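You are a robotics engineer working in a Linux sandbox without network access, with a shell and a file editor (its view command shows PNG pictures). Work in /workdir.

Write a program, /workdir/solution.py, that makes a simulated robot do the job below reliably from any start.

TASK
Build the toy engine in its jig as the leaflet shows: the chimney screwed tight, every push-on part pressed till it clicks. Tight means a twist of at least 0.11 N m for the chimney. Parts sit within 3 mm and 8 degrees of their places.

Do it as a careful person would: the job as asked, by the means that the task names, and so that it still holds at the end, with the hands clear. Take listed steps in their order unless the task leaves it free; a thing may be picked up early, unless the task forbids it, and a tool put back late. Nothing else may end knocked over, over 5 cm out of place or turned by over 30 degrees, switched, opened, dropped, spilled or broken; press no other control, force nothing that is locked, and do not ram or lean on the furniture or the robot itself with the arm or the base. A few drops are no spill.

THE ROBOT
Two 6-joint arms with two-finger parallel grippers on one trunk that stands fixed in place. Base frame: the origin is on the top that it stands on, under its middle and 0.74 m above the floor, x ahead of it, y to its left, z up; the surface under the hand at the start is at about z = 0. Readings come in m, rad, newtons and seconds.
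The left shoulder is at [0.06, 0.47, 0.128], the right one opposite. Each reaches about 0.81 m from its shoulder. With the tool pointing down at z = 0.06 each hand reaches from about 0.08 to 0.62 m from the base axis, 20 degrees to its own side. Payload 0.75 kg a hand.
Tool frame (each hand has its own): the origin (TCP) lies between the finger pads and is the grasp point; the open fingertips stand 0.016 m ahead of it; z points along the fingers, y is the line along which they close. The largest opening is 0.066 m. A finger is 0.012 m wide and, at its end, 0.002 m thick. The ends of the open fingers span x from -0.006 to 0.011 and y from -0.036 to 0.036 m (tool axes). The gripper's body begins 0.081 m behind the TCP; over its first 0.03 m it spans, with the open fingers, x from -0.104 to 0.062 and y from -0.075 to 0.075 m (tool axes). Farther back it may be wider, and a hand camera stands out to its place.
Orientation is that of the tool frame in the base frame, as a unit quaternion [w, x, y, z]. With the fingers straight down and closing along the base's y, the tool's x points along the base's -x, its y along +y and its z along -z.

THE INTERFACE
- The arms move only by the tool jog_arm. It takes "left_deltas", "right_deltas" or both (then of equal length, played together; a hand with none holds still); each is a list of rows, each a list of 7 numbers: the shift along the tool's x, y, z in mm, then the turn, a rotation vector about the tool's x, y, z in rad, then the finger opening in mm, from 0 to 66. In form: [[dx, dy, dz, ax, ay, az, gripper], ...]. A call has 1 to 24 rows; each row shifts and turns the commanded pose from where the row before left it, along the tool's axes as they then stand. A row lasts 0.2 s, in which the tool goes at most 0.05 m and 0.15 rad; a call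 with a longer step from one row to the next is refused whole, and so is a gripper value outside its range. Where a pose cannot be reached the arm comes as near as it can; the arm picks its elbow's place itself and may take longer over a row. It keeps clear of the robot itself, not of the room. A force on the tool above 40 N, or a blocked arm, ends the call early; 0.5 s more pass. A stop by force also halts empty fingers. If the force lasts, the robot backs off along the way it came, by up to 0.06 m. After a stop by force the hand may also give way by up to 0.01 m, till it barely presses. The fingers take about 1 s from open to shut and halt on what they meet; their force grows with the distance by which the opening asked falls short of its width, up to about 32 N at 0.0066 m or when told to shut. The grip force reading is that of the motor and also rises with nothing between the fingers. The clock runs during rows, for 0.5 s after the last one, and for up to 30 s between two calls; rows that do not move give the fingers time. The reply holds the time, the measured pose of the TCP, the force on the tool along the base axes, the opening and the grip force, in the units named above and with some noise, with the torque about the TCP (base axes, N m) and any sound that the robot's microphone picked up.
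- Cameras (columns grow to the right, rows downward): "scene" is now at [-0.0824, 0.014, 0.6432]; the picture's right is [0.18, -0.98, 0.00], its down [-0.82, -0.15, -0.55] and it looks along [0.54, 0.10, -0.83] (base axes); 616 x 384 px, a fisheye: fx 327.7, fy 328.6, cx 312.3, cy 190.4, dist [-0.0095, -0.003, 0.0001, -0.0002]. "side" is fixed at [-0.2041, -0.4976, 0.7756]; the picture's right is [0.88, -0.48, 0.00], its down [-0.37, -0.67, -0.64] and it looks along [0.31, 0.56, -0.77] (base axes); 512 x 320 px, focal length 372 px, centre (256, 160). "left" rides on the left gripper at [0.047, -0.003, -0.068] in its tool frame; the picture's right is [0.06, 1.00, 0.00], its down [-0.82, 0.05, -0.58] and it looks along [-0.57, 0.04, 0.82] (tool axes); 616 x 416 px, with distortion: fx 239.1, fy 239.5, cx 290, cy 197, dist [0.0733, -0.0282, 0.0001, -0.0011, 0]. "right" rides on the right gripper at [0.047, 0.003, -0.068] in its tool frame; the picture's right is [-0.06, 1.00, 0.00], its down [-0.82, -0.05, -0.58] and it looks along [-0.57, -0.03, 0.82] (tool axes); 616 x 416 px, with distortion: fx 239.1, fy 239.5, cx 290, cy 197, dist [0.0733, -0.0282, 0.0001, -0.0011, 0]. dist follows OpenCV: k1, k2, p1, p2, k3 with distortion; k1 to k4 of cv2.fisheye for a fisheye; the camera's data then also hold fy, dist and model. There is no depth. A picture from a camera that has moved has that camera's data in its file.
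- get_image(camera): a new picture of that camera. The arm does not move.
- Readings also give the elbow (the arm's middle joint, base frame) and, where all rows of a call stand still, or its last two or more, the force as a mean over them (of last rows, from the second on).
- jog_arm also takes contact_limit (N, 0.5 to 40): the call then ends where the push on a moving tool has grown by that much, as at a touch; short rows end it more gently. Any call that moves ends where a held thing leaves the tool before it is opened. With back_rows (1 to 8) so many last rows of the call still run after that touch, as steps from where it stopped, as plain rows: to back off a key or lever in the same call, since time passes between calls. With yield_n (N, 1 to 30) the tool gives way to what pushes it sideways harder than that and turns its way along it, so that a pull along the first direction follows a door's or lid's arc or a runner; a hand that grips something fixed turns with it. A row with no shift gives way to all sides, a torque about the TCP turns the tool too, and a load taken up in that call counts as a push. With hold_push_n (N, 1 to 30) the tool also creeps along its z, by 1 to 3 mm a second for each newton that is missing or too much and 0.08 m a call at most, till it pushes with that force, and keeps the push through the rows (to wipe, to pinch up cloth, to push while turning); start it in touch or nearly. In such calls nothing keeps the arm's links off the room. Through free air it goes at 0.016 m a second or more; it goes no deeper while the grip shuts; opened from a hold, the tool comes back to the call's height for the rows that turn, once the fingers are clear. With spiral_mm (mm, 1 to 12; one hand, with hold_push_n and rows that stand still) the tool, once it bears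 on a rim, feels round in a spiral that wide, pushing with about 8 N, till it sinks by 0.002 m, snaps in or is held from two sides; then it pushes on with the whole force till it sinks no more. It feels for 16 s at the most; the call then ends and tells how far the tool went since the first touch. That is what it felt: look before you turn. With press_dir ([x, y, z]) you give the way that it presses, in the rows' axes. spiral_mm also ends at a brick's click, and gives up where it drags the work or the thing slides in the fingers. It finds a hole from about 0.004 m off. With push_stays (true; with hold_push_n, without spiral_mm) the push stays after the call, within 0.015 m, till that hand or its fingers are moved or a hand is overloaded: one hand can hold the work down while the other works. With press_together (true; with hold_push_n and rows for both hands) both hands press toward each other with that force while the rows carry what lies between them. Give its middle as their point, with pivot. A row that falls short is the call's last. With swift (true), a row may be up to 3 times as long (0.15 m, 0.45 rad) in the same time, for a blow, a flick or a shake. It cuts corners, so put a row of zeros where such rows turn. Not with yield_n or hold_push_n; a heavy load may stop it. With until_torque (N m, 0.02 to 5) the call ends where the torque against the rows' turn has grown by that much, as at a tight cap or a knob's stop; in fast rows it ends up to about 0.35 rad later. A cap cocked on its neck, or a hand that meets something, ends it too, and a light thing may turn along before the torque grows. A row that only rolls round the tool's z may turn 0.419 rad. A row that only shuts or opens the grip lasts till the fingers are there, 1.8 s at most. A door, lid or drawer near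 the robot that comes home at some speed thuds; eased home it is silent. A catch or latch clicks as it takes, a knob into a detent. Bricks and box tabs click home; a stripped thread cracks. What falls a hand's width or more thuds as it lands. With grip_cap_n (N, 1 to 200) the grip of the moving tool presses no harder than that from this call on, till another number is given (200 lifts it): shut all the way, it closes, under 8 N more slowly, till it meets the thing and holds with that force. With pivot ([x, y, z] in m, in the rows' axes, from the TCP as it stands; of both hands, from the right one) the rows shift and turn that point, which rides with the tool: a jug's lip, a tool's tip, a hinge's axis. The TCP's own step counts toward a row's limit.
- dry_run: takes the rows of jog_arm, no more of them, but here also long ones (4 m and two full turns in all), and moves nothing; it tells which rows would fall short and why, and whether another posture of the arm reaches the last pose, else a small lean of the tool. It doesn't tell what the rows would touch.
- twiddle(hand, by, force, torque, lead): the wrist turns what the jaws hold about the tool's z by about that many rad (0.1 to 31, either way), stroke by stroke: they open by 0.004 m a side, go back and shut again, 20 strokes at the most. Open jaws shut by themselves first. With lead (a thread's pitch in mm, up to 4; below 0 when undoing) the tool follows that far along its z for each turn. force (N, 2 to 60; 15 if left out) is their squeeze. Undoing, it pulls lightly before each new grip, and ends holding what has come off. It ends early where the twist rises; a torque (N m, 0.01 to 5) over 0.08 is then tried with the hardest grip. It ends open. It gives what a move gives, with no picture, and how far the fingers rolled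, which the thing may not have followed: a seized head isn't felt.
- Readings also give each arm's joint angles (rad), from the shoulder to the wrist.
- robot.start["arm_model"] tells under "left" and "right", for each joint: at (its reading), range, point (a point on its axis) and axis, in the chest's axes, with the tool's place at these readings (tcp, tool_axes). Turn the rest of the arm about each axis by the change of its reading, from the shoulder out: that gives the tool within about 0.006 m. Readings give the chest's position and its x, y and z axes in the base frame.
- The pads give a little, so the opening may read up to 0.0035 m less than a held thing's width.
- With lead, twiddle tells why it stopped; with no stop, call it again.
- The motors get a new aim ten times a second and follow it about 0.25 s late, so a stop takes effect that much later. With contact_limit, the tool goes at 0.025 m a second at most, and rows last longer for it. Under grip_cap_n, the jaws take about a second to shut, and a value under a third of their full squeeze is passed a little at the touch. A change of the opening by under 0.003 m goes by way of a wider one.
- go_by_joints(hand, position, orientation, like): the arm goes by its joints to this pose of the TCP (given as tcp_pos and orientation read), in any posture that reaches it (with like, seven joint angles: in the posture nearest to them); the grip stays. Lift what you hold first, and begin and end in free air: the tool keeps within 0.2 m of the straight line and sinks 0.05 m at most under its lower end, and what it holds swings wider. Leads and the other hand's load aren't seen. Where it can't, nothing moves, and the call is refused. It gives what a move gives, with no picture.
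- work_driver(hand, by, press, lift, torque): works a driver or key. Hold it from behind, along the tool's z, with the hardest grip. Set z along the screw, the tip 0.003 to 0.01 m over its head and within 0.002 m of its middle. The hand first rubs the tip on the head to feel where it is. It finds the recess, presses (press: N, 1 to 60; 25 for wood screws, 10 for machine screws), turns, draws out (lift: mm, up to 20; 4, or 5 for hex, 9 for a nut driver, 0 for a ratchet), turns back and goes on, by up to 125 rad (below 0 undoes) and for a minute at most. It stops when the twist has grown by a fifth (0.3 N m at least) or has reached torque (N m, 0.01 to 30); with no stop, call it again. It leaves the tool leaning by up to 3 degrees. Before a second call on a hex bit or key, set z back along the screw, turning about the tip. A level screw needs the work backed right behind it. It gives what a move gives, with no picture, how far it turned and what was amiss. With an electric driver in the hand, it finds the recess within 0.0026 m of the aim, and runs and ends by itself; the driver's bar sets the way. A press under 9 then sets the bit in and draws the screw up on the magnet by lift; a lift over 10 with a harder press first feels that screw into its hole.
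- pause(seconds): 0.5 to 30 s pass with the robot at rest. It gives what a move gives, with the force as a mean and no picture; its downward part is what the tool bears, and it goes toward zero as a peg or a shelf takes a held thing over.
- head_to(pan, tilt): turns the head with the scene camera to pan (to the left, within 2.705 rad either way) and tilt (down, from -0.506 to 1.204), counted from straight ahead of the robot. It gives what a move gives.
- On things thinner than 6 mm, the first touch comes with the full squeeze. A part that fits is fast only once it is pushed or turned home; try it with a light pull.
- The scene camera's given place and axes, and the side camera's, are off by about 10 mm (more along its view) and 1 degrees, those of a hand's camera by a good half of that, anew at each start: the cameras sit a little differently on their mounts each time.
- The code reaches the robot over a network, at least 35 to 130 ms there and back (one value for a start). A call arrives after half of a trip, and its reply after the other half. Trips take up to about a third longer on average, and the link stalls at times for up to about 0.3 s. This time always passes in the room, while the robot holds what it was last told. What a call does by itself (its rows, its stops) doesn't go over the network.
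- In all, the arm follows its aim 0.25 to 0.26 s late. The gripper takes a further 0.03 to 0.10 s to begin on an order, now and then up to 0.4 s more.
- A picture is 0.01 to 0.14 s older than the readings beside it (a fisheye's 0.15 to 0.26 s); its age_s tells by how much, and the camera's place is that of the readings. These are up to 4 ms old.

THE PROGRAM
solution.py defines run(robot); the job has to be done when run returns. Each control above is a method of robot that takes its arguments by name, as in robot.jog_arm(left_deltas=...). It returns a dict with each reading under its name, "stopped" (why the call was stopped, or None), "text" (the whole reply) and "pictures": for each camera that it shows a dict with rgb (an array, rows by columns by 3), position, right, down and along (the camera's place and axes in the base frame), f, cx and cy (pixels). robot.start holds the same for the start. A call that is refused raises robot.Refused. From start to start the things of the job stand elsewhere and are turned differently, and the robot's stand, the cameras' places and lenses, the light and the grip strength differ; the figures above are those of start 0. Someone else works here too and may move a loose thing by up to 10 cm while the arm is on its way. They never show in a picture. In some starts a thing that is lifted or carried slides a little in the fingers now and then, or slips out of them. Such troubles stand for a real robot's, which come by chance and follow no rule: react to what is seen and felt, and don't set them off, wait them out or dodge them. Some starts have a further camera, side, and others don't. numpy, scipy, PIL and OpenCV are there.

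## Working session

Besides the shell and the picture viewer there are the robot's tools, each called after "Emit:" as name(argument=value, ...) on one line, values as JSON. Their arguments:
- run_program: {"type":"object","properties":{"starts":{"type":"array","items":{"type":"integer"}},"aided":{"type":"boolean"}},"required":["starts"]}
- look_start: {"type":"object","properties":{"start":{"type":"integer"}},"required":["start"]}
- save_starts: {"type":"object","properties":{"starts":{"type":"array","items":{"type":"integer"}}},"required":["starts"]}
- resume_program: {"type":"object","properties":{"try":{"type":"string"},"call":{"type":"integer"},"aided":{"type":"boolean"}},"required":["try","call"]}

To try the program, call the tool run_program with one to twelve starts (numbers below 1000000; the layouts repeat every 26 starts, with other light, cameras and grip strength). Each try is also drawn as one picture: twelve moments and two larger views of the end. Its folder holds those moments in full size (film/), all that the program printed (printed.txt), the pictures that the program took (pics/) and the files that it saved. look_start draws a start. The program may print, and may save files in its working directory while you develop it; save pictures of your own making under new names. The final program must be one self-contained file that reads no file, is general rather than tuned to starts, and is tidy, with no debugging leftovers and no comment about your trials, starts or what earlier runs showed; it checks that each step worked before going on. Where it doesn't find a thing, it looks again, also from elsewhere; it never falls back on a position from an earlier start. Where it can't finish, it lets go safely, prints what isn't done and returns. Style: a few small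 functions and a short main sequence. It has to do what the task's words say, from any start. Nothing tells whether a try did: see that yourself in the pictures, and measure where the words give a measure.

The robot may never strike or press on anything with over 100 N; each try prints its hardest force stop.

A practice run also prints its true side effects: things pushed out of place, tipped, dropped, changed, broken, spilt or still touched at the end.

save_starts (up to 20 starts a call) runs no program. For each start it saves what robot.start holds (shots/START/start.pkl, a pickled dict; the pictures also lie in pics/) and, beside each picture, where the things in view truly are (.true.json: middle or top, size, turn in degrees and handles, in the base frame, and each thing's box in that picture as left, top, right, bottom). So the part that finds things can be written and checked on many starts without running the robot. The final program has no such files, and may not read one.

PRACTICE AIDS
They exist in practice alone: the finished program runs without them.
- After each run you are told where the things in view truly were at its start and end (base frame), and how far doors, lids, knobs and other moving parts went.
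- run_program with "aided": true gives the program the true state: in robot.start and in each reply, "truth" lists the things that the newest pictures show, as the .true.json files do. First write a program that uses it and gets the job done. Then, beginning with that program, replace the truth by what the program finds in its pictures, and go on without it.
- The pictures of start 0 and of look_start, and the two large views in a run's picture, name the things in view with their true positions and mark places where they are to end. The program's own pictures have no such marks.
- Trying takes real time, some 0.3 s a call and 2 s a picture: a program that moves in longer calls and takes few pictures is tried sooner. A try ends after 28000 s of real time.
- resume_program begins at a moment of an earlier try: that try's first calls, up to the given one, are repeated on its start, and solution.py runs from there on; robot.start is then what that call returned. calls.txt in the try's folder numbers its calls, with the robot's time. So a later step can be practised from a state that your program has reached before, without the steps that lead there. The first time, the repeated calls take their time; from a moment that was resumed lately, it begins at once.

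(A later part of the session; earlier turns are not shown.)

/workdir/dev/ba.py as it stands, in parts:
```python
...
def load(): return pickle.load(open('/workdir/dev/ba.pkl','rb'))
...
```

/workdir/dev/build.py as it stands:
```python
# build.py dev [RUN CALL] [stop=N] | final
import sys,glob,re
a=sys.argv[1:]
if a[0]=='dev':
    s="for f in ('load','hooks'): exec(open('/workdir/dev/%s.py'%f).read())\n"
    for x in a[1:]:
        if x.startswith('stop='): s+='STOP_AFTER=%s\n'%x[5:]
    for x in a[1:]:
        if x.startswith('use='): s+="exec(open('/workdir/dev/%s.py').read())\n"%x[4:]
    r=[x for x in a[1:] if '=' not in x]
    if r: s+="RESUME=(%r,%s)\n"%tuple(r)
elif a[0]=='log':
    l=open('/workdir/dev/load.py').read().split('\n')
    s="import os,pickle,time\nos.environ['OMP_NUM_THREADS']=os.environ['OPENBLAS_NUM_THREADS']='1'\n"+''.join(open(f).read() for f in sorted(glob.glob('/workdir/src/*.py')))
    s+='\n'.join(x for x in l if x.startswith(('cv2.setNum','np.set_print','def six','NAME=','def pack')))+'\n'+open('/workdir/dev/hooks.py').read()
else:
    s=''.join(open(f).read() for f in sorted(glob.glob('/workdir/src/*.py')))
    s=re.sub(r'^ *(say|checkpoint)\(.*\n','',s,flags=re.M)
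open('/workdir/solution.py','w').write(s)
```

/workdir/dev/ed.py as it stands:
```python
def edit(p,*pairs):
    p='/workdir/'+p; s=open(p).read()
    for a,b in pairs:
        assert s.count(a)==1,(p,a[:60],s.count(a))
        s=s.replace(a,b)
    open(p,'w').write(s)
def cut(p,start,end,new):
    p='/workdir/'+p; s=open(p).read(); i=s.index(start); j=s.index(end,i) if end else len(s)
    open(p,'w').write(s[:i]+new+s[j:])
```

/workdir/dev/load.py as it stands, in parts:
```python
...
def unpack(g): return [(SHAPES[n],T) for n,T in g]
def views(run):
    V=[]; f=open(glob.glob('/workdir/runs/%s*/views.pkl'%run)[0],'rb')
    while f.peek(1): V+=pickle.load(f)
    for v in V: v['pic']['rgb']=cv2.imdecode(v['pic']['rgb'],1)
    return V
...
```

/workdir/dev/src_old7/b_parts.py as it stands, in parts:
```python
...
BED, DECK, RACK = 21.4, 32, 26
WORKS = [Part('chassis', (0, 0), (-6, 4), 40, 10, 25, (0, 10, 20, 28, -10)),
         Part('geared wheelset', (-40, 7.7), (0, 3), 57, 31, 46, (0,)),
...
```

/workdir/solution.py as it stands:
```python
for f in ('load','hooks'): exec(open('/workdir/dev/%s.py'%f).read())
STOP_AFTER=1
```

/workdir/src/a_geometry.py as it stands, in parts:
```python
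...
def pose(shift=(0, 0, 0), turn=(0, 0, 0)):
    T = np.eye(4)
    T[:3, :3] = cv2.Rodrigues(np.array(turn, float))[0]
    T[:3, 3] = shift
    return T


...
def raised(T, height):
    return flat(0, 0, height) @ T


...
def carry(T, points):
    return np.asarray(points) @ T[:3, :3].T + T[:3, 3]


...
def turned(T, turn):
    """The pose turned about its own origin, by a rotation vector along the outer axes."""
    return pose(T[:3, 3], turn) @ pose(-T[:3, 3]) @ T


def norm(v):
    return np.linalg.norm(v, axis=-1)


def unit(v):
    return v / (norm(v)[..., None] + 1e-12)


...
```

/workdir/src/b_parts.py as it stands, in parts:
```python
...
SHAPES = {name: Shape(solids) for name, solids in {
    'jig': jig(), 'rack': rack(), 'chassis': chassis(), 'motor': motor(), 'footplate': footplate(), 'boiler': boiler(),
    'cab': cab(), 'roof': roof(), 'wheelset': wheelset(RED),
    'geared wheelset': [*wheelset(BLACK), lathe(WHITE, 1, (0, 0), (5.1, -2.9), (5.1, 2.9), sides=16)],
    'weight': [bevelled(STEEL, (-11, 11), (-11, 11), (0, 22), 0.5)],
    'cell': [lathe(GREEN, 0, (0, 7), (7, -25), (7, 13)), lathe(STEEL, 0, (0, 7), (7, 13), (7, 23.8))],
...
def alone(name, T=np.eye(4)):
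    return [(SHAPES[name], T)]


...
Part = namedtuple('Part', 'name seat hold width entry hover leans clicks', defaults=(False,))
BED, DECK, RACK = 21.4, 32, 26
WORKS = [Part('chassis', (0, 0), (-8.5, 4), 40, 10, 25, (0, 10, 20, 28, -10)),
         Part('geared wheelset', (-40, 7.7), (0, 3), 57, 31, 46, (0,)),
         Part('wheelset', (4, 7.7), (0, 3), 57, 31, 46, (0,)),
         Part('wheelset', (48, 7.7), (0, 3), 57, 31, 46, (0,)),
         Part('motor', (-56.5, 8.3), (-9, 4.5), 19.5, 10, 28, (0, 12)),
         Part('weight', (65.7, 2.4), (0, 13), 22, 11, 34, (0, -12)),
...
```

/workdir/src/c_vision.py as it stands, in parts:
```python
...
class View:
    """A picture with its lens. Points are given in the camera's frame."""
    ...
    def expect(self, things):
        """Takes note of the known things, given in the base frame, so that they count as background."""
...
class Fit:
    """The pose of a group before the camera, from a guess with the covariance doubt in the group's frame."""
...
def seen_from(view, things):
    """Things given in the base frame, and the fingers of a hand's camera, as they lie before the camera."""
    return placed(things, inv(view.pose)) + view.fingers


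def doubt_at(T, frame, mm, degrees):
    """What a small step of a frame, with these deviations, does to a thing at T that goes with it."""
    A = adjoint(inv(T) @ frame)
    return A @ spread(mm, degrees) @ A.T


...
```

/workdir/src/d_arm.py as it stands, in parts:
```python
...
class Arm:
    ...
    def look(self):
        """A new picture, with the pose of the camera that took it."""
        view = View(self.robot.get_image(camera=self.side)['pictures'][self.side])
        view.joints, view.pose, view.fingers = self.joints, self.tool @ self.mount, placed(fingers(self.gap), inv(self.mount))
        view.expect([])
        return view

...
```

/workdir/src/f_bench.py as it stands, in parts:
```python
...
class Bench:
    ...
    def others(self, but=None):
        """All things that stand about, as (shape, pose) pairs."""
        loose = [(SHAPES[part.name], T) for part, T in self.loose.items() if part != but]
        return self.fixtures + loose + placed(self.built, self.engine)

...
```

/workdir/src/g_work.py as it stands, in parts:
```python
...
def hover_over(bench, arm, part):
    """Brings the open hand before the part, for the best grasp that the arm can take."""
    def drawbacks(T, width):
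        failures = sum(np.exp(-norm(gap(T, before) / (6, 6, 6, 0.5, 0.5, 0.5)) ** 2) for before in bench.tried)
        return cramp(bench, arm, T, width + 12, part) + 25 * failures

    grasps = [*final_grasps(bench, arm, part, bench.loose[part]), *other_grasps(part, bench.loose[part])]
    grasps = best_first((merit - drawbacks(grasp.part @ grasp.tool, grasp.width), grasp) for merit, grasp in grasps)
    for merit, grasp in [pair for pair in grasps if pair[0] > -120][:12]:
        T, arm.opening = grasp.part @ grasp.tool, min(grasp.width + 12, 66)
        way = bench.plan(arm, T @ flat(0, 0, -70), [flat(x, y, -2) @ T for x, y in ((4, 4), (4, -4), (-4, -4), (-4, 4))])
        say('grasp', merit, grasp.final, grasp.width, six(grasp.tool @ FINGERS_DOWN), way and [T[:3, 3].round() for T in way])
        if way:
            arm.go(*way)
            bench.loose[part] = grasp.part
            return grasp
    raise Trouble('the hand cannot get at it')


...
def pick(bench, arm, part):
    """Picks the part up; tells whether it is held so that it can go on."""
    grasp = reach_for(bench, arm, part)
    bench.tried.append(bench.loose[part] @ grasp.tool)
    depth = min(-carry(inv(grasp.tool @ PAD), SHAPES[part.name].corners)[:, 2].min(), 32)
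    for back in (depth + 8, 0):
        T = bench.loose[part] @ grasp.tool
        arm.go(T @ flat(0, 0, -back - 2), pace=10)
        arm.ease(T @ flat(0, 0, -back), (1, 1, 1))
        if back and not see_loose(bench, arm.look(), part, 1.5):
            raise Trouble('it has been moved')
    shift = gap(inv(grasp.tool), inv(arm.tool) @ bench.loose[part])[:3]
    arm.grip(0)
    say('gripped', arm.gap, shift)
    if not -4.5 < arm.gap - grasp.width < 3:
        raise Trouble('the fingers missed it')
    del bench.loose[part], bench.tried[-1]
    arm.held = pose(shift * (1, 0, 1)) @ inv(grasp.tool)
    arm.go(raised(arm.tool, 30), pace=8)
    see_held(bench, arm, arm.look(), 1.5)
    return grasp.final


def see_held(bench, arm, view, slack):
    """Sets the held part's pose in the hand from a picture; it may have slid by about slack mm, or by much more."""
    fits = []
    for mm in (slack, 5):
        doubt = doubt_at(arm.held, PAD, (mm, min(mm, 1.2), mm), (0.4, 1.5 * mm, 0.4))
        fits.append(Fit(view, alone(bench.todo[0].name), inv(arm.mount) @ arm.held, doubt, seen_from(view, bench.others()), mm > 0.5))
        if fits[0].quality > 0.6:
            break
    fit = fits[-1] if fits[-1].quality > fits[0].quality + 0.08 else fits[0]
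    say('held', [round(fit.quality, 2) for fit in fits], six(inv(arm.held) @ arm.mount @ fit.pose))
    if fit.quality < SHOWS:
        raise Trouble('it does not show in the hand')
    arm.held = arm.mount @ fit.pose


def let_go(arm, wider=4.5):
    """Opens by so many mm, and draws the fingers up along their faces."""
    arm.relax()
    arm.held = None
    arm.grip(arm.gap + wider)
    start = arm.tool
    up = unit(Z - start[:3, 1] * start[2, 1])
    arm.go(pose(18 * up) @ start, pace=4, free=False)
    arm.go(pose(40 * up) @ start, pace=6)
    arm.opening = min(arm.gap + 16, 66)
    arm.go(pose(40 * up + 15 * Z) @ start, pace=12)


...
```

View /workdir/pics/t.png

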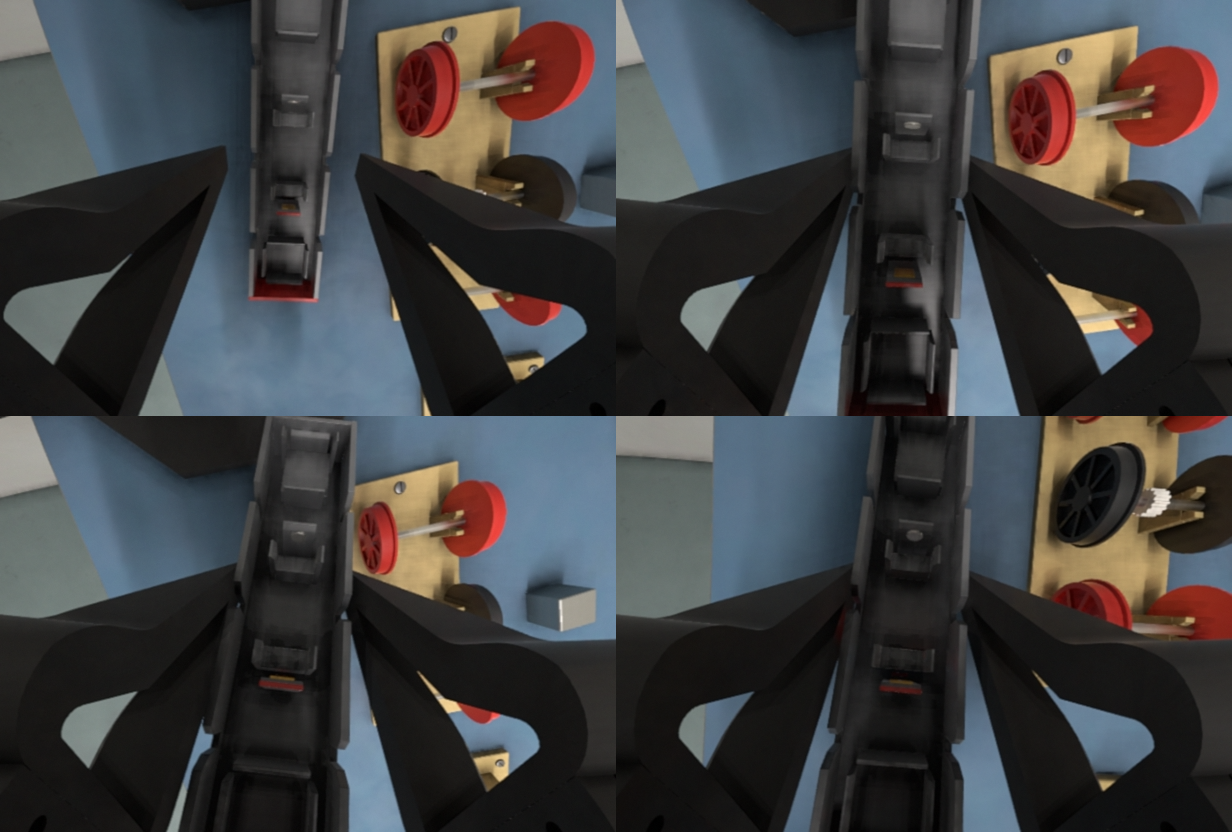

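```bash
cd /workdir && cat > /tmp/e.py <<'E'
exec(open('dev/ed.py').read())
edit('src/b_parts.py',("Part('chassis', (0, 0), (-8.5, 4)","Part('chassis', (0, 0), (-6, 4)"))
edit('src/g_work.py',("""    arm.go(raised(arm.tool, 30), pace=8)
    see_held(bench, arm, arm.look(), 1.5)
    return grasp.final
""","""    lift(arm, part)
    see_held(bench, arm, arm.look(), 1.5)
    return grasp.final


def lift(arm, part):
    \"\"\"Lifts the held part, first drawing it out from under the rim of the arm's own foot.\"\"\"
    ways = (carry(arm.tool @ arm.held, SHAPES[part.name].corners) - arm.pivots[0]) * (1, 1, 0)
    under = 120 - norm(ways).min()
    if under > 0:
        arm.go(raised(arm.tool, 5), pose(under * unit(ways.mean(0))) @ raised(arm.tool, 6), pace=5)
    arm.go(raised(arm.tool, 30), pace=8)
"""),
("""    \"\"\"Sets the held part's pose in the hand from a picture; it may have slid by about slack mm, or by much more.\"\"\"
    fits = []
    for mm in (slack, 5):
        doubt = doubt_at(arm.held, PAD, (mm, min(mm, 1.2), mm), (0.4, 1.5 * mm, 0.4))
        fits.append(Fit(view, alone(bench.todo[0].name), inv(arm.mount) @ arm.held, doubt, seen_from(view, bench.others()), mm > 0.5))
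        if fits[0].quality > 0.6:
            break
    fit = fits[-1] if fits[-1].quality > fits[0].quality + 0.08 else fits[0]
""","""    \"\"\"Sets the held part's pose in the hand from a picture; it may have slid by about slack mm, or by much more, or swung.\"\"\"
    fits = []
    for mm, swing, enough in ((slack, 0, 0.6), (5, 0, 0.35), (4, -0.3, 0.45), (4, 0.3, 1)):
        guess = turned(PAD, swing * Y) @ inv(PAD) @ arm.held
        doubt = doubt_at(guess, PAD, (mm, min(mm, 1.2), mm), (0.4, 1.5 * mm, 0.4))
        fits.append(Fit(view, alone(bench.todo[0].name), inv(arm.mount) @ guess, doubt, seen_from(view, bench.others()), mm > 0.5))
        fit = max(fits, key=lambda fit: fit.quality - 0.08 * min(fits.index(fit), 2))
        if fit.quality > enough:
            break
"""),
("""            arm.go(*way)
            see_held(bench, arm, arm.look(), 1)
""","""            arm.go(*way)
            with suppress(Trouble):
                see_held(bench, arm, arm.look(), 1)
"""))
E
python /tmp/e.py; grep -n "SHOWS" src/*.py | head -3
cat > /tmp/t.py <<'E'
exec(open('/workdir/dev/load.py').read())
import pickle
f=open('/workdir/runs/050_start118/views.pkl','rb'); R=[]
while True:
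    try: R+=pickle.load(f)
    except EOFError: break
for r in R:
    if r['call'] in (85,88):
        ft=r['fits'][0]
        pic={**r['pic'],'rgb':cv2.imdecode(r['pic']['rgb'],1)}
        v=View(pic); v.pose=r['pose']; v.fingers=unpack(r['fingers']); v.expect([])
        st=pickle.load(open(glob.glob('/workdir/runs/050_start118/ck_*.pkl')[0],'rb'))[1]
        mount=st['arms'][0]['mount']
        class A: pass
        arm=A(); arm.mount=mount; arm.held=mount@ft['guess']
        b=A(); b.todo=WORKS; b.others=lambda:[]
        say=print
        t=time.time()
        try: see_held(b,arm,v,1.5)
        except Trouble as e: print(e)
        print(time.time()-t)
E
python /tmp/t.py
```

```text
src/c_vision.py:7:SHOWS = 0.22  # the share of its edges that a picture has to show of a thing
src/g_work.py:84:    return fit.quality > SHOWS
src/g_work.py:149:    if fit.quality < SHOWS:
held [np.float64(0.14), np.float64(0.15), np.float64(0.2), np.float64(0.13)] [ 0.61  1.54 -0.73 -0.04  1.55 -0.17]
it does not show in the hand
0.5796265602111816
held [np.float64(0.17), np.float64(0.16), np.float64(0.28), np.float64(0.13)] [ 1.51 -0.21 -0.03  0.02 -0.83  0.02]
it does not show in the hand
0.5951519012451172
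```

```bash
cd /workdir && cat >> /tmp/t.py <<'E'
        for swing in (-.2,-.3,-.4,-.5,-.6):
            guess = turned(PAD, swing * Y) @ inv(PAD) @ mount@ft['guess']
            fit=Fit(v, alone('chassis'), inv(mount) @ guess, doubt_at(guess, PAD, (5, 1.2, 5), (0.4, 7.5, 0.4)), [], True)
            print(swing,round(fit.quality,2),six(inv(mount@ft['guess'])@mount@fit.pose))
E
python /tmp/t.py; sed -n 1,349p src/c_vision.py | grep -n "class Fit" -A75
```

```text
held [np.float64(0.14), np.float64(0.15), np.float64(0.2), np.float64(0.13)] [ 0.61  1.54 -0.73 -0.04  1.55 -0.17]
it does not show in the hand
0.5974299907684326
-0.2 0.2 [  0.5    0.08  -1.9    0.09 -15.06  -0.17]
-0.3 0.15 [ 1.23 -0.37  1.56  0.15 -7.92 -0.23]
-0.4 0.18 [  2.04   0.71  -0.84   0.14 -19.89  -0.06]
-0.5 0.15 [  0.1    0.46   6.04   0.21 -39.52   0.11]
-0.6 0.17 [  6.44  -1.05   0.7    0.33 -30.54  -0.21]
held [np.float64(0.17), np.float64(0.16), np.float64(0.28), np.float64(0.13)] [ 1.51 -0.21 -0.03  0.02 -0.83  0.02]
it does not show in the hand
0.5620925426483154
-0.2 0.2 [ -1.97  -1.28   6.57   0.14 -13.3   -0.52]
-0.3 0.25 [-0.82  0.54 -1.56  0.11 -7.34 -0.33]
-0.4 0.22 [  0.66   0.31   2.29   0.16 -16.5   -0.31]
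-0.5 0.14 [ -3.68   1.31   9.82   0.26 -33.58   0.07]
-0.6 0.27 [  2.63   1.09   8.7    0.24 -26.41  -0.18]
186:class Fit:
187-    """The pose of a group before the camera, from a guess with the covariance doubt in the group's frame."""
188-
189-    def __init__(self, view, group, guess, doubt, others=(), wide=True):
190-        self.pose, self.quality, self.count, self.doubt = guess, 0.0, 0, doubt
191-        self.sureness, firm = np.zeros((6, 6)), np.linalg.inv(doubt)
192-        edges = Edges(view, group, guess, others)
193-        if len(edges.points) >= 15 and wide:
194-            self.pose = guess @ step(search(edges, doubt))
195-        for widths in ((3, 2.5, 2), (1.5, 1.2, 1, 1)):
196-            edges = Edges(view, group, self.pose, others)
197-            if len(edges.points) < 15:
198-                return
199-            for width in widths:
200-                edges.place(self.pose)
201-                offset, clearness = edges.match(width)
202-                move, off_guess = np.zeros(6), unstep(inv(guess) @ self.pose)
203-                for _ in range(4):
204-                    miss = offset - edges.slope @ move
205-                    weight = clearness / (1 + (miss / (0.5 * width)) ** 2) ** 2
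206-                    self.sureness = (edges.slope.T * weight) @ edges.slope / EDGE_NOISE ** 2
207-                    pull = edges.slope.T @ (weight * offset) / EDGE_NOISE ** 2
208-                    move = np.linalg.solve(self.sureness + firm, pull - firm @ off_guess)
209-                self.pose = self.pose @ step(move)
210-        self.edges, self.hits, self.count = edges, clearness * np.exp(-0.5 * miss ** 2), len(miss)
211-        self.telling = np.where(norm(edges.change) > 0.03, 1, 0.2)
212-        self.quality = np.average(self.hits, weights=self.telling)
213-        self.doubt = np.linalg.inv(self.sureness + firm)
214-
215-
216-def seen_from(view, things):
217-    """Things given in the base frame, and the fingers of a hand's camera, as they lie before the camera."""
218-    return placed(things, inv(view.pose)) + view.fingers
219-
220-
221-def doubt_at(T, frame, mm, degrees):
222-    """What a small step of a frame, with these deviations, does to a thing at T that goes with it."""
223-    A = adjoint(inv(T) @ frame)
224-    return A @ spread(mm, degrees) @ A.T
225-
226-
227-class Looks:
228-    """How a group on the table looks from nine sides: coloured points on it and points of the table round it."""
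229-
230-    def __init__(self, group):
231-        corners = np.vstack([carry(T, shape.corners) for shape, T in group])
232-        self.group, self.size = group, norm(corners[:, :2]).max()
233-        self.breadth, self.height = np.ptp(corners[:, :2], axis=0).min(), min(corners[:, 2].max(), 40)
234-        cell, random, rows = max(1, self.size / 50), np.random.default_rng(0), []
235-        across = np.arange(-self.size - 30, self.size + 30, cell)
236-        grid = np.stack(np.meshgrid(across, across, [5000]), -1).reshape(-1, 3)
237-        for turn, tilt in [(0, 0), *[(turn, 38) for turn in range(0, 360, 45)]]:
238-            eye = flat(0, 0, self.height / 2, turn * DEG) @ pose(turn=(np.pi - tilt * DEG) * Y) @ flat(0, 0, -5000)
239-            reach, colours, normals = cast([(shape, inv(eye) @ T) for shape, T in group], unit(grid))
240-            missed = reach.reshape(len(across), -1) > 9e3
241-            outside, nearest = distance_transform_edt(missed, cell, return_indices=True)
242-            points = carry(eye, unit(grid) * reach.reshape(missed.shape)[tuple(nearest)].reshape(-1, 1))
243-            colours[missed.ravel()] = TABLE
244-            usable = np.flatnonzero((~missed | (abs(outside - 5 - cell) < cell)).ravel() & (points[:, 2] < 60))
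245-            _, kinds, counts = np.unique(colours[usable], axis=0, return_inverse=True, return_counts=True)
246-            steady = np.where(np.isin(colours[:, 0], STEEL + GREY), 0.2 + abs(normals @ eye[2, :3]), 1)  # steep metal mirrors the table
247-            worth = counts[kinds.ravel()] ** -0.5 * steady[usable]
248-            rows += [np.r_[points[i], colours[i], -eye[:3, 2]] for i in random.choice(usable, 64, p=worth / worth.sum())]
249-        self.points, colours, self.sides = np.split(np.float32(rows), 3, axis=1)
250-        self.palette, kinds = np.unique(colours, axis=0, return_inverse=True)
251-        self.kinds, self.table = kinds.ravel(), (self.palette == TABLE).all(1)
252-
253-    def poses(self, view, tries):
254-        """The poses of tries given as x, y, yaw, a rise toward the camera and two tilts."""
255-        T, middles = np.tile(np.eye(4), (len(tries), 1, 1)), tries[:, :3] * (1, 1, 0) + self.height / 2 * Z
256-        T[:, :3, :3] = Rotation.from_euler('ZXY', tries[:, [2, 4, 5]]).as_matrix()
257-        T[:, :3, 3] = middles + tries[:, 3:4] * unit(view.pose[:3, 3] - middles) - self.height / 2 * T[:, :3, 2]
258-        return T
259-
260-    def merit(self, views, poses):
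261-        """How well the pictures' colours agree with the group at each pose, from 0 to 1."""
```

```bash
cd /workdir && cat > /tmp/e.py <<'E'
exec(open('dev/ed.py').read())
old=open('dev/src_old7/g_work.py').read(); new=open('src/g_work.py').read()
f=lambda s:s[s.index('def see_held'):s.index('def let_go')]
open('src/g_work.py','w').write(new.replace(f(new),f(old)))
E
python /tmp/e.py; diff -r src dev/src_old7; python dev/build.py log; python -m py_compile solution.py; python -c "
print([(s,s%26) for s in (170,158,175,177,178,198)])"
```

```text
diff -r src/f_bench.py dev/src_old7/f_bench.py
6,7c6
<     box(DARK, (-24, 24), (-75, 75), (-111, -81)), box(DARK, (-8, 8), (-75, 75), (-111, -81)),
<     box(DARK, (-112, -20), (-22, 22), (-150, -95)), box(DARK, (-112, -20), (-7, 7), (-150, -95)),
---
>     box(DARK, (-24, 24), (-75, 75), (-111, -81)), box(DARK, (-112, -20), (-22, 22), (-150, -95)),
diff -r src/g_work.py dev/src_old7/g_work.py
124c124
<     lift(arm, part)
---
>     arm.go(raised(arm.tool, 30), pace=8)
129,137d128
< def lift(arm, part):
<     """Lifts the held part, first drawing it out from under the rim of the arm's own foot."""
<     ways = (carry(arm.tool @ arm.held, SHAPES[part.name].corners) - arm.pivots[0]) * (1, 1, 0)
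<     under = 120 - norm(ways).min()
<     if under > 0:
<         arm.go(raised(arm.tool, 5), pose(under * unit(ways.mean(0))) @ raised(arm.tool, 6), pace=5)
<     arm.go(raised(arm.tool, 30), pace=8)
< 
< 
197,198c188
<             with suppress(Trouble):
<                 see_held(bench, arm, arm.look(), 1)
---
>             see_held(bench, arm, arm.look(), 1)
[(170, 14), (158, 2), (175, 19), (177, 21), (178, 22), (198, 16)]
```

Emit:
run_program(starts=[170,158,175,177,178,198])

```text
start 170: the program ran to its end; ended at 1297 s after 824 calls; force stops 0; side effects: none; picture: runs/051_start170/film.png
truly, at the start (base frame, m): engine chassis middle [0.057, 0.303, 0.012], turned -102.0 degrees; geared wheelset middle [0.14, 0.26, 0.026], turned -90.0 degrees; plain wheelset middle [0.14, 0.312, 0.026], turned -90.0 degrees; plain wheelset middle [0.14, 0.208, 0.026], turned -90.0 degrees; engine motor middle [0.266, 0.066, 0.008], turned -129.0 degrees; ballast weight middle [0.232, 0.246, 0.011], turned -85.0 degrees; green boiler middle [0.132, -0.183, 0.025], turned -85.0 degrees; green cell middle [0.293, 0.342, 0.007], turned -76.0 degrees; red footplate middle [0.009, -0.206, 0.035], turned -91.0 degrees; chimney middle [0.226, -0.125, 0.015], turned -58.0 degrees; yellow dome middle [0.211, -0.198, 0.009], turned -105.0 degrees; headlamp middle [0.304, -0.217, 0.009], turned -65.0 degrees; blue cab middle [0.274, -0.328, 0.022], turned -62.0 degrees; cab roof middle [0.286, -0.158, 0.007], turned -89.0 degrees; coal bunker middle [0.172, -0.27, 0.012], turned -120.0 degrees; engine leaflet middle [0.458, -0.053, 0.133], turned -88.0 degrees
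truly, at the end (base frame, m): engine chassis middle [0.165, 0.027, 0.034], turned -90.0 degrees; geared wheelset middle [0.163, 0.06, 0.03], turned -90.0 degrees; plain wheelset middle [0.163, 0.016, 0.03], turned -90.0 degrees; plain wheelset middle [0.163, -0.028, 0.03], turned -90.0 degrees; engine motor middle [0.164, 0.076, 0.038], turned -90.0 degrees; ballast weight middle [0.164, -0.045, 0.035], turned -90.0 degrees; green boiler middle [0.164, -0.007, 0.079], turned -90.0 degrees; green cell middle [0.165, 0.017, 0.041], turned -90.0 degrees; red footplate middle [0.165, 0.02, 0.072], turned -90.0 degrees; chimney middle [0.165, -0.036, 0.11], turned -73.0 degrees; yellow dome middle [0.164, 0.0, 0.105], turned -106.0 degrees; headlamp middle [0.165, -0.059, 0.063], turned -90.0 degrees; blue cab middle [0.165, 0.059, 0.076], turned -90.0 degrees; cab roof middle [0.165, 0.059, 0.099], turned -90.0 degrees; coal bunker middle [0.164, 0.093, 0.066], turned -90.0 degrees; small parts carton middle [0.545, 0.48, 0.065], turned -84.0 degrees
The engine is built.

start 158: the program ran to its end; ended at 1215 s after 768 calls; force stops 0; side effects: none; picture: runs/051_start158/film.png
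truly, at the start (base frame, m): engine chassis middle [0.042, 0.286, 0.012], turned -69.0 degrees; geared wheelset middle [0.14, 0.26, 0.026], turned -90.0 degrees; plain wheelset middle [0.14, 0.312, 0.026], turned -90.0 degrees; plain wheelset middle [0.14, 0.208, 0.026], turned -90.0 degrees; engine motor middle [0.258, 0.2, 0.008], turned -78.0 degrees; ballast weight middle [0.21, 0.261, 0.011], turned -57.0 degrees; green boiler middle [0.086, -0.057, 0.025], turned -85.0 degrees; green cell middle [0.223, 0.336, 0.007], turned -119.0 degrees; red footplate middle [0.036, -0.231, 0.035], turned -114.0 degrees; chimney middle [0.218, -0.135, 0.015], turned -59.0 degrees; yellow dome middle [0.332, -0.196, 0.009], turned -84.0 degrees; headlamp middle [0.247, -0.244, 0.009], turned -107.0 degrees; blue cab middle [0.152, -0.197, 0.022], turned -116.0 degrees; cab roof middle [0.297, -0.108, 0.007], turned -119.0 degrees; coal bunker middle [0.352, -0.246, 0.012], turned -118.0 degrees; engine leaflet middle [0.452, 0.103, 0.133], turned -91.0 degrees
truly, at the end (base frame, m): engine chassis middle [0.165, 0.026, 0.034], turned -90.0 degrees; geared wheelset middle [0.165, 0.06, 0.03], turned -90.0 degrees; plain wheelset middle [0.165, 0.016, 0.03], turned -90.0 degrees; plain wheelset middle [0.164, -0.029, 0.03], turned -90.0 degrees; engine motor middle [0.165, 0.076, 0.038], turned -91.0 degrees; ballast weight middle [0.166, -0.046, 0.035], turned -89.0 degrees; green boiler middle [0.165, -0.008, 0.079], turned -90.0 degrees; green cell middle [0.165, 0.016, 0.041], turned -90.0 degrees; red footplate middle [0.165, 0.019, 0.072], turned -90.0 degrees; chimney middle [0.165, -0.037, 0.11], turned -75.0 degrees; yellow dome middle [0.165, -0.001, 0.105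], turned -81.0 degrees; headlamp middle [0.165, -0.059, 0.063], turned -90.0 degrees; blue cab middle [0.165, 0.058, 0.076], turned -90.0 degrees; cab roof middle [0.165, 0.058, 0.099], turned -90.0 degrees; coal bunker middle [0.165, 0.092, 0.066], turned -90.0 degrees; small parts carton middle [0.545, 0.48, 0.065], turned -84.0 degrees
The engine is built.

start 175: the program ran to its end; ended at 1182 s after 740 calls; force stops 0; side effects: none; picture: runs/051_start175/film.png
truly, at the start (base frame, m): engine chassis middle [0.006, 0.165, 0.012], turned -92.0 degrees; geared wheelset middle [0.14, 0.26, 0.026], turned -90.0 degrees; plain wheelset middle [0.14, 0.312, 0.026], turned -90.0 degrees; plain wheelset middle [0.14, 0.208, 0.026], turned -90.0 degrees; engine motor middle [0.266, 0.18, 0.008], turned -89.0 degrees; ballast weight middle [0.225, 0.274, 0.011], turned -78.0 degrees; green boiler middle [0.162, -0.183, 0.025], turned -81.0 degrees; green cell middle [0.273, 0.276, 0.007], turned -87.0 degrees; red footplate middle [0.038, -0.155, 0.035], turned -72.0 degrees; chimney middle [0.263, -0.139, 0.015], turned -73.0 degrees; yellow dome middle [0.29, -0.214, 0.009], turned -84.0 degrees; headlamp middle [0.325, -0.25, 0.009], turned -75.0 degrees; blue cab middle [0.165, -0.292, 0.022], turned -92.0 degrees; cab roof middle [0.268, -0.078, 0.007], turned -57.0 degrees; coal bunker middle [0.251, -0.303, 0.012], turned -69.0 degrees; engine leaflet middle [0.437, -0.012, 0.133], turned -89.0 degrees
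truly, at the end (base frame, m): engine chassis middle [0.165, 0.026, 0.034], turned -90.0 degrees; geared wheelset middle [0.164, 0.059, 0.03], turned -90.0 degrees; plain wheelset middle [0.164, 0.015, 0.03], turned -90.0 degrees; plain wheelset middle [0.164, -0.029, 0.03], turned -90.0 degrees; engine motor middle [0.164, 0.076, 0.038], turned -90.0 degrees; ballast weight middle [0.165, -0.046, 0.035], turned -90.0 degrees; green boiler middle [0.164, -0.008, 0.079], turned -90.0 degrees; green cell middle [0.165, 0.016, 0.04], turned -89.0 degrees; red footplate middle [0.165, 0.02, 0.072], turned -90.0 degrees; chimney middle [0.165, -0.036, 0.11], turned -89.0 degrees; yellow dome middle [0.164, -0.001, 0.105], turned -85.0 degrees; headlamp middle [0.165, -0.059, 0.063], turned -90.0 degrees; blue cab middle [0.165, 0.059, 0.076], turned -90.0 degrees; cab roof middle [0.165, 0.059, 0.099], turned -90.0 degrees; coal bunker middle [0.165, 0.092, 0.066], turned -90.0 degrees; small parts carton middle [0.555, -0.51, 0.065], turned -93.0 degrees
The engine is built.

start 177: the program ran to its end; ended at 1330 s after 809 calls; force stops 0; side effects: none; picture: runs/051_start177/film.png
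truly, at the start (base frame, m): engine chassis middle [0.023, 0.228, 0.012], turned -76.0 degrees; geared wheelset middle [0.14, 0.26, 0.026], turned -90.0 degrees; plain wheelset middle [0.14, 0.312, 0.026], turned -90.0 degrees; plain wheelset middle [0.14, 0.208, 0.026], turned -90.0 degrees; engine motor middle [0.201, 0.18, 0.008], turned -84.0 degrees; ballast weight middle [0.209, 0.246, 0.011], turned -76.0 degrees; green boiler middle [0.138, -0.163, 0.025], turned -83.0 degrees; green cell middle [0.263, 0.374, 0.007], turned -49.0 degrees; red footplate middle [0.039, -0.198, 0.035], turned -104.0 degrees; chimney middle [0.252, -0.155, 0.015], turned -84.0 degrees; yellow dome middle [0.199, -0.18, 0.009], turned -53.0 degrees; headlamp middle [0.226, -0.27, 0.009], turned -79.0 degrees; blue cab middle [0.268, -0.324, 0.022], turned -65.0 degrees; cab roof middle [0.317, -0.167, 0.007], turned -90.0 degrees; coal bunker middle [0.312, -0.249, 0.012], turned -92.0 degrees; engine leaflet middle [0.444, 0.099, 0.133], turned -73.0 degrees
truly, at the end (base frame, m): engine chassis middle [0.165, 0.026, 0.034], turned -90.0 degrees; geared wheelset middle [0.165, 0.06, 0.03], turned -90.0 degrees; plain wheelset middle [0.165, 0.015, 0.03], turned -90.0 degrees; plain wheelset middle [0.164, -0.028, 0.03], turned -89.0 degrees; engine motor middle [0.165, 0.076, 0.038], turned -90.0 degrees; ballast weight middle [0.165, -0.047, 0.035], turned -90.0 degrees; green boiler middle [0.165, -0.007, 0.079], turned -90.0 degrees; green cell middle [0.165, 0.016, 0.041], turned -90.0 degrees; red footplate middle [0.165, 0.02, 0.072], turned -90.0 degrees; chimney middle [0.165, -0.036, 0.11], turned -100.0 degrees; yellow dome middle [0.165, 0.0, 0.105], turned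 -55.0 degrees; headlamp middle [0.165, -0.059, 0.063], turned -90.0 degrees; blue cab middle [0.165, 0.059, 0.076], turned -90.0 degrees; cab roof middle [0.165, 0.059, 0.099], turned -90.0 degrees; coal bunker middle [0.165, 0.092, 0.066], turned -90.0 degrees; small parts carton middle [0.545, 0.48, 0.065], turned -84.0 degrees
weight: stopped in row 6 (left hand): the held thing left the tool; the commanded pose is now the measured one
The engine is built.

start 178: the program ran to its end; ended at 1326 s after 848 calls; force stops 0; side effects: none; picture: runs/051_start178/film.png
truly, at the start (base frame, m): engine chassis middle [0.031, 0.246, 0.012], turned -63.0 degrees; geared wheelset middle [0.14, 0.26, 0.026], turned -90.0 degrees; plain wheelset middle [0.14, 0.312, 0.026], turned -90.0 degrees; plain wheelset middle [0.14, 0.208, 0.026], turned -90.0 degrees; engine motor middle [0.328, 0.166, 0.008], turned -116.0 degrees; ballast weight middle [0.305, 0.26, 0.011], turned -68.0 degrees; green boiler middle [0.129, -0.185, 0.025], turned -117.0 degrees; green cell middle [0.174, 0.39, 0.007], turned -94.0 degrees; red footplate middle [0.006, -0.175, 0.035], turned -91.0 degrees; chimney middle [0.214, -0.154, 0.015], turned -114.0 degrees; yellow dome middle [0.25, -0.206, 0.009], turned -83.0 degrees; headlamp middle [0.304, -0.264, 0.009], turned -108.0 degrees; blue cab middle [0.155, -0.326, 0.022], turned -82.0 degrees; cab roof middle [0.288, -0.081, 0.007], turned -87.0 degrees; coal bunker middle [0.421, -0.209, 0.012], turned -73.0 degrees; engine leaflet middle [0.498, 0.115, 0.133], turned -83.0 degrees
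truly, at the end (base frame, m): engine chassis middle [0.165, 0.026, 0.034], turned -90.0 degrees; geared wheelset middle [0.164, 0.059, 0.03], turned -90.0 degrees; plain wheelset middle [0.163, 0.015, 0.03], turned -90.0 degrees; plain wheelset middle [0.165, -0.028, 0.03], turned -90.0 degrees; engine motor middle [0.164, 0.075, 0.038], turned -90.0 degrees; ballast weight middle [0.164, -0.047, 0.035], turned -90.0 degrees; green boiler middle [0.165, -0.008, 0.079], turned -90.0 degrees; green cell middle [0.165, 0.016, 0.041], turned -90.0 degrees; red footplate middle [0.165, 0.019, 0.072], turned -90.0 degrees; chimney middle [0.165, -0.037, 0.11], turned -136.0 degrees; yellow dome middle [0.165, -0.001, 0.105], turned -85.0 degrees; headlamp middle [0.165, -0.059, 0.063], turned -90.0 degrees; blue cab middle [0.165, 0.058, 0.076], turned -90.0 degrees; cab roof middle [0.165, 0.058, 0.099], turned -90.0 degrees; coal bunker middle [0.165, 0.092, 0.066], turned -90.0 degrees; small parts carton middle [0.545, 0.48, 0.065], turned -84.0 degrees
The engine is built.

start 198: the program ran to its end; ended at 1124 s after 710 calls; force stops 6, the hardest at 55 N; side effects: none; picture: runs/051_start198/film.png
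truly, at the start (base frame, m): engine chassis middle [0.189, -0.23, 0.012], turned 90.0 degrees; geared wheelset middle [0.11, -0.21, 0.026], turned 90.0 degrees; plain wheelset middle [0.11, -0.262, 0.026], turned 90.0 degrees; plain wheelset middle [0.11, -0.158, 0.026], turned 90.0 degrees; engine motor middle [-0.067, -0.086, 0.008], turned 87.0 degrees; ballast weight middle [0.052, -0.198, 0.011], turned 82.0 degrees; green boiler middle [0.158, 0.205, 0.025], turned 75.0 degrees; green cell middle [0.019, -0.328, 0.007], turned 106.0 degrees; red footplate middle [0.243, 0.156, 0.035], turned 86.0 degrees; chimney middle [0.081, 0.243, 0.015], turned 100.0 degrees; yellow dome middle [0.031, 0.176, 0.009], turned 66.0 degrees; headlamp middle [-0.104, 0.266, 0.009], turned 97.0 degrees; blue cab middle [0.23, 0.367, 0.022], turned 77.0 degrees; cab roof middle [-0.063, 0.159, 0.007], turned 65.0 degrees; coal bunker middle [-0.092, 0.324, 0.012], turned 74.0 degrees; label feeder middle [0.054, 0.77, 0.038], turned 90.0 degrees
truly, at the end (base frame, m): engine chassis middle [0.085, 0.023, 0.034], turned 90.0 degrees; geared wheelset middle [0.086, -0.01, 0.03], turned 90.0 degrees; plain wheelset middle [0.085, 0.034, 0.03], turned 90.0 degrees; plain wheelset middle [0.085, 0.078, 0.03], turned 90.0 degrees; engine motor middle [0.085, -0.026, 0.038], turned 90.0 degrees; ballast weight middle [0.084, 0.093, 0.039], turned 0.0 degrees; green boiler middle [0.158, 0.205, 0.025], turned 75.0 degrees; green cell middle [0.085, 0.033, 0.04], turned 91.0 degrees; red footplate middle [-0.076, 0.284, 0.018], turned 92.0 degrees; chimney middle [0.081, 0.243, 0.015], turned 100.0 degrees; yellow dome middle [0.031, 0.176, 0.009], turned 66.0 degrees; headlamp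 middle [-0.104, 0.266, 0.009], turned 97.0 degrees; blue cab middle [0.23, 0.367, 0.022], turned 77.0 degrees; cab roof middle [-0.063, 0.159, 0.007], turned 65.0 degrees; coal bunker middle [-0.092, 0.319, 0.012], turned 85.0 degrees; label feeder middle [0.054, 0.77, 0.038], turned 90.0 degrees
footplate: something is in the way
footplate: out of reach
footplate: stopped in row 14 (left hand): the force on the tool passed its limit at 46 N (the readings are from after the stop); the commanded pose is now the measured one
footplate: stopped in row 4 (left hand): the force on the tool passed its limit at 40 N (the readings are from after the stop); the commanded pose is now the measured one
footplate: stopped in row 4 (left hand): the force on the tool passed its limit at 46 N (the readings are from after the stop); the commanded pose is now the measured one
footplate: stopped in row 4 (left hand): the force on the tool passed its limit at 54 N (the readings are from after the stop); the commanded pose is now the measured one
footplate: stopped in row 5 (left hand): the force on the tool passed its limit at 55 N (the readings are from after the stop); the commanded pose is now the measured one
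footplate: stopped in row 4 (left hand): the force on the tool passed its limit at 46 N (the readings are from after the stop); the commanded pose is now the measured one
Stopped: the footplate could not be put on. Not put on: footplate, boiler, chimney, dome, headlamp, bunker, cab, roof
```

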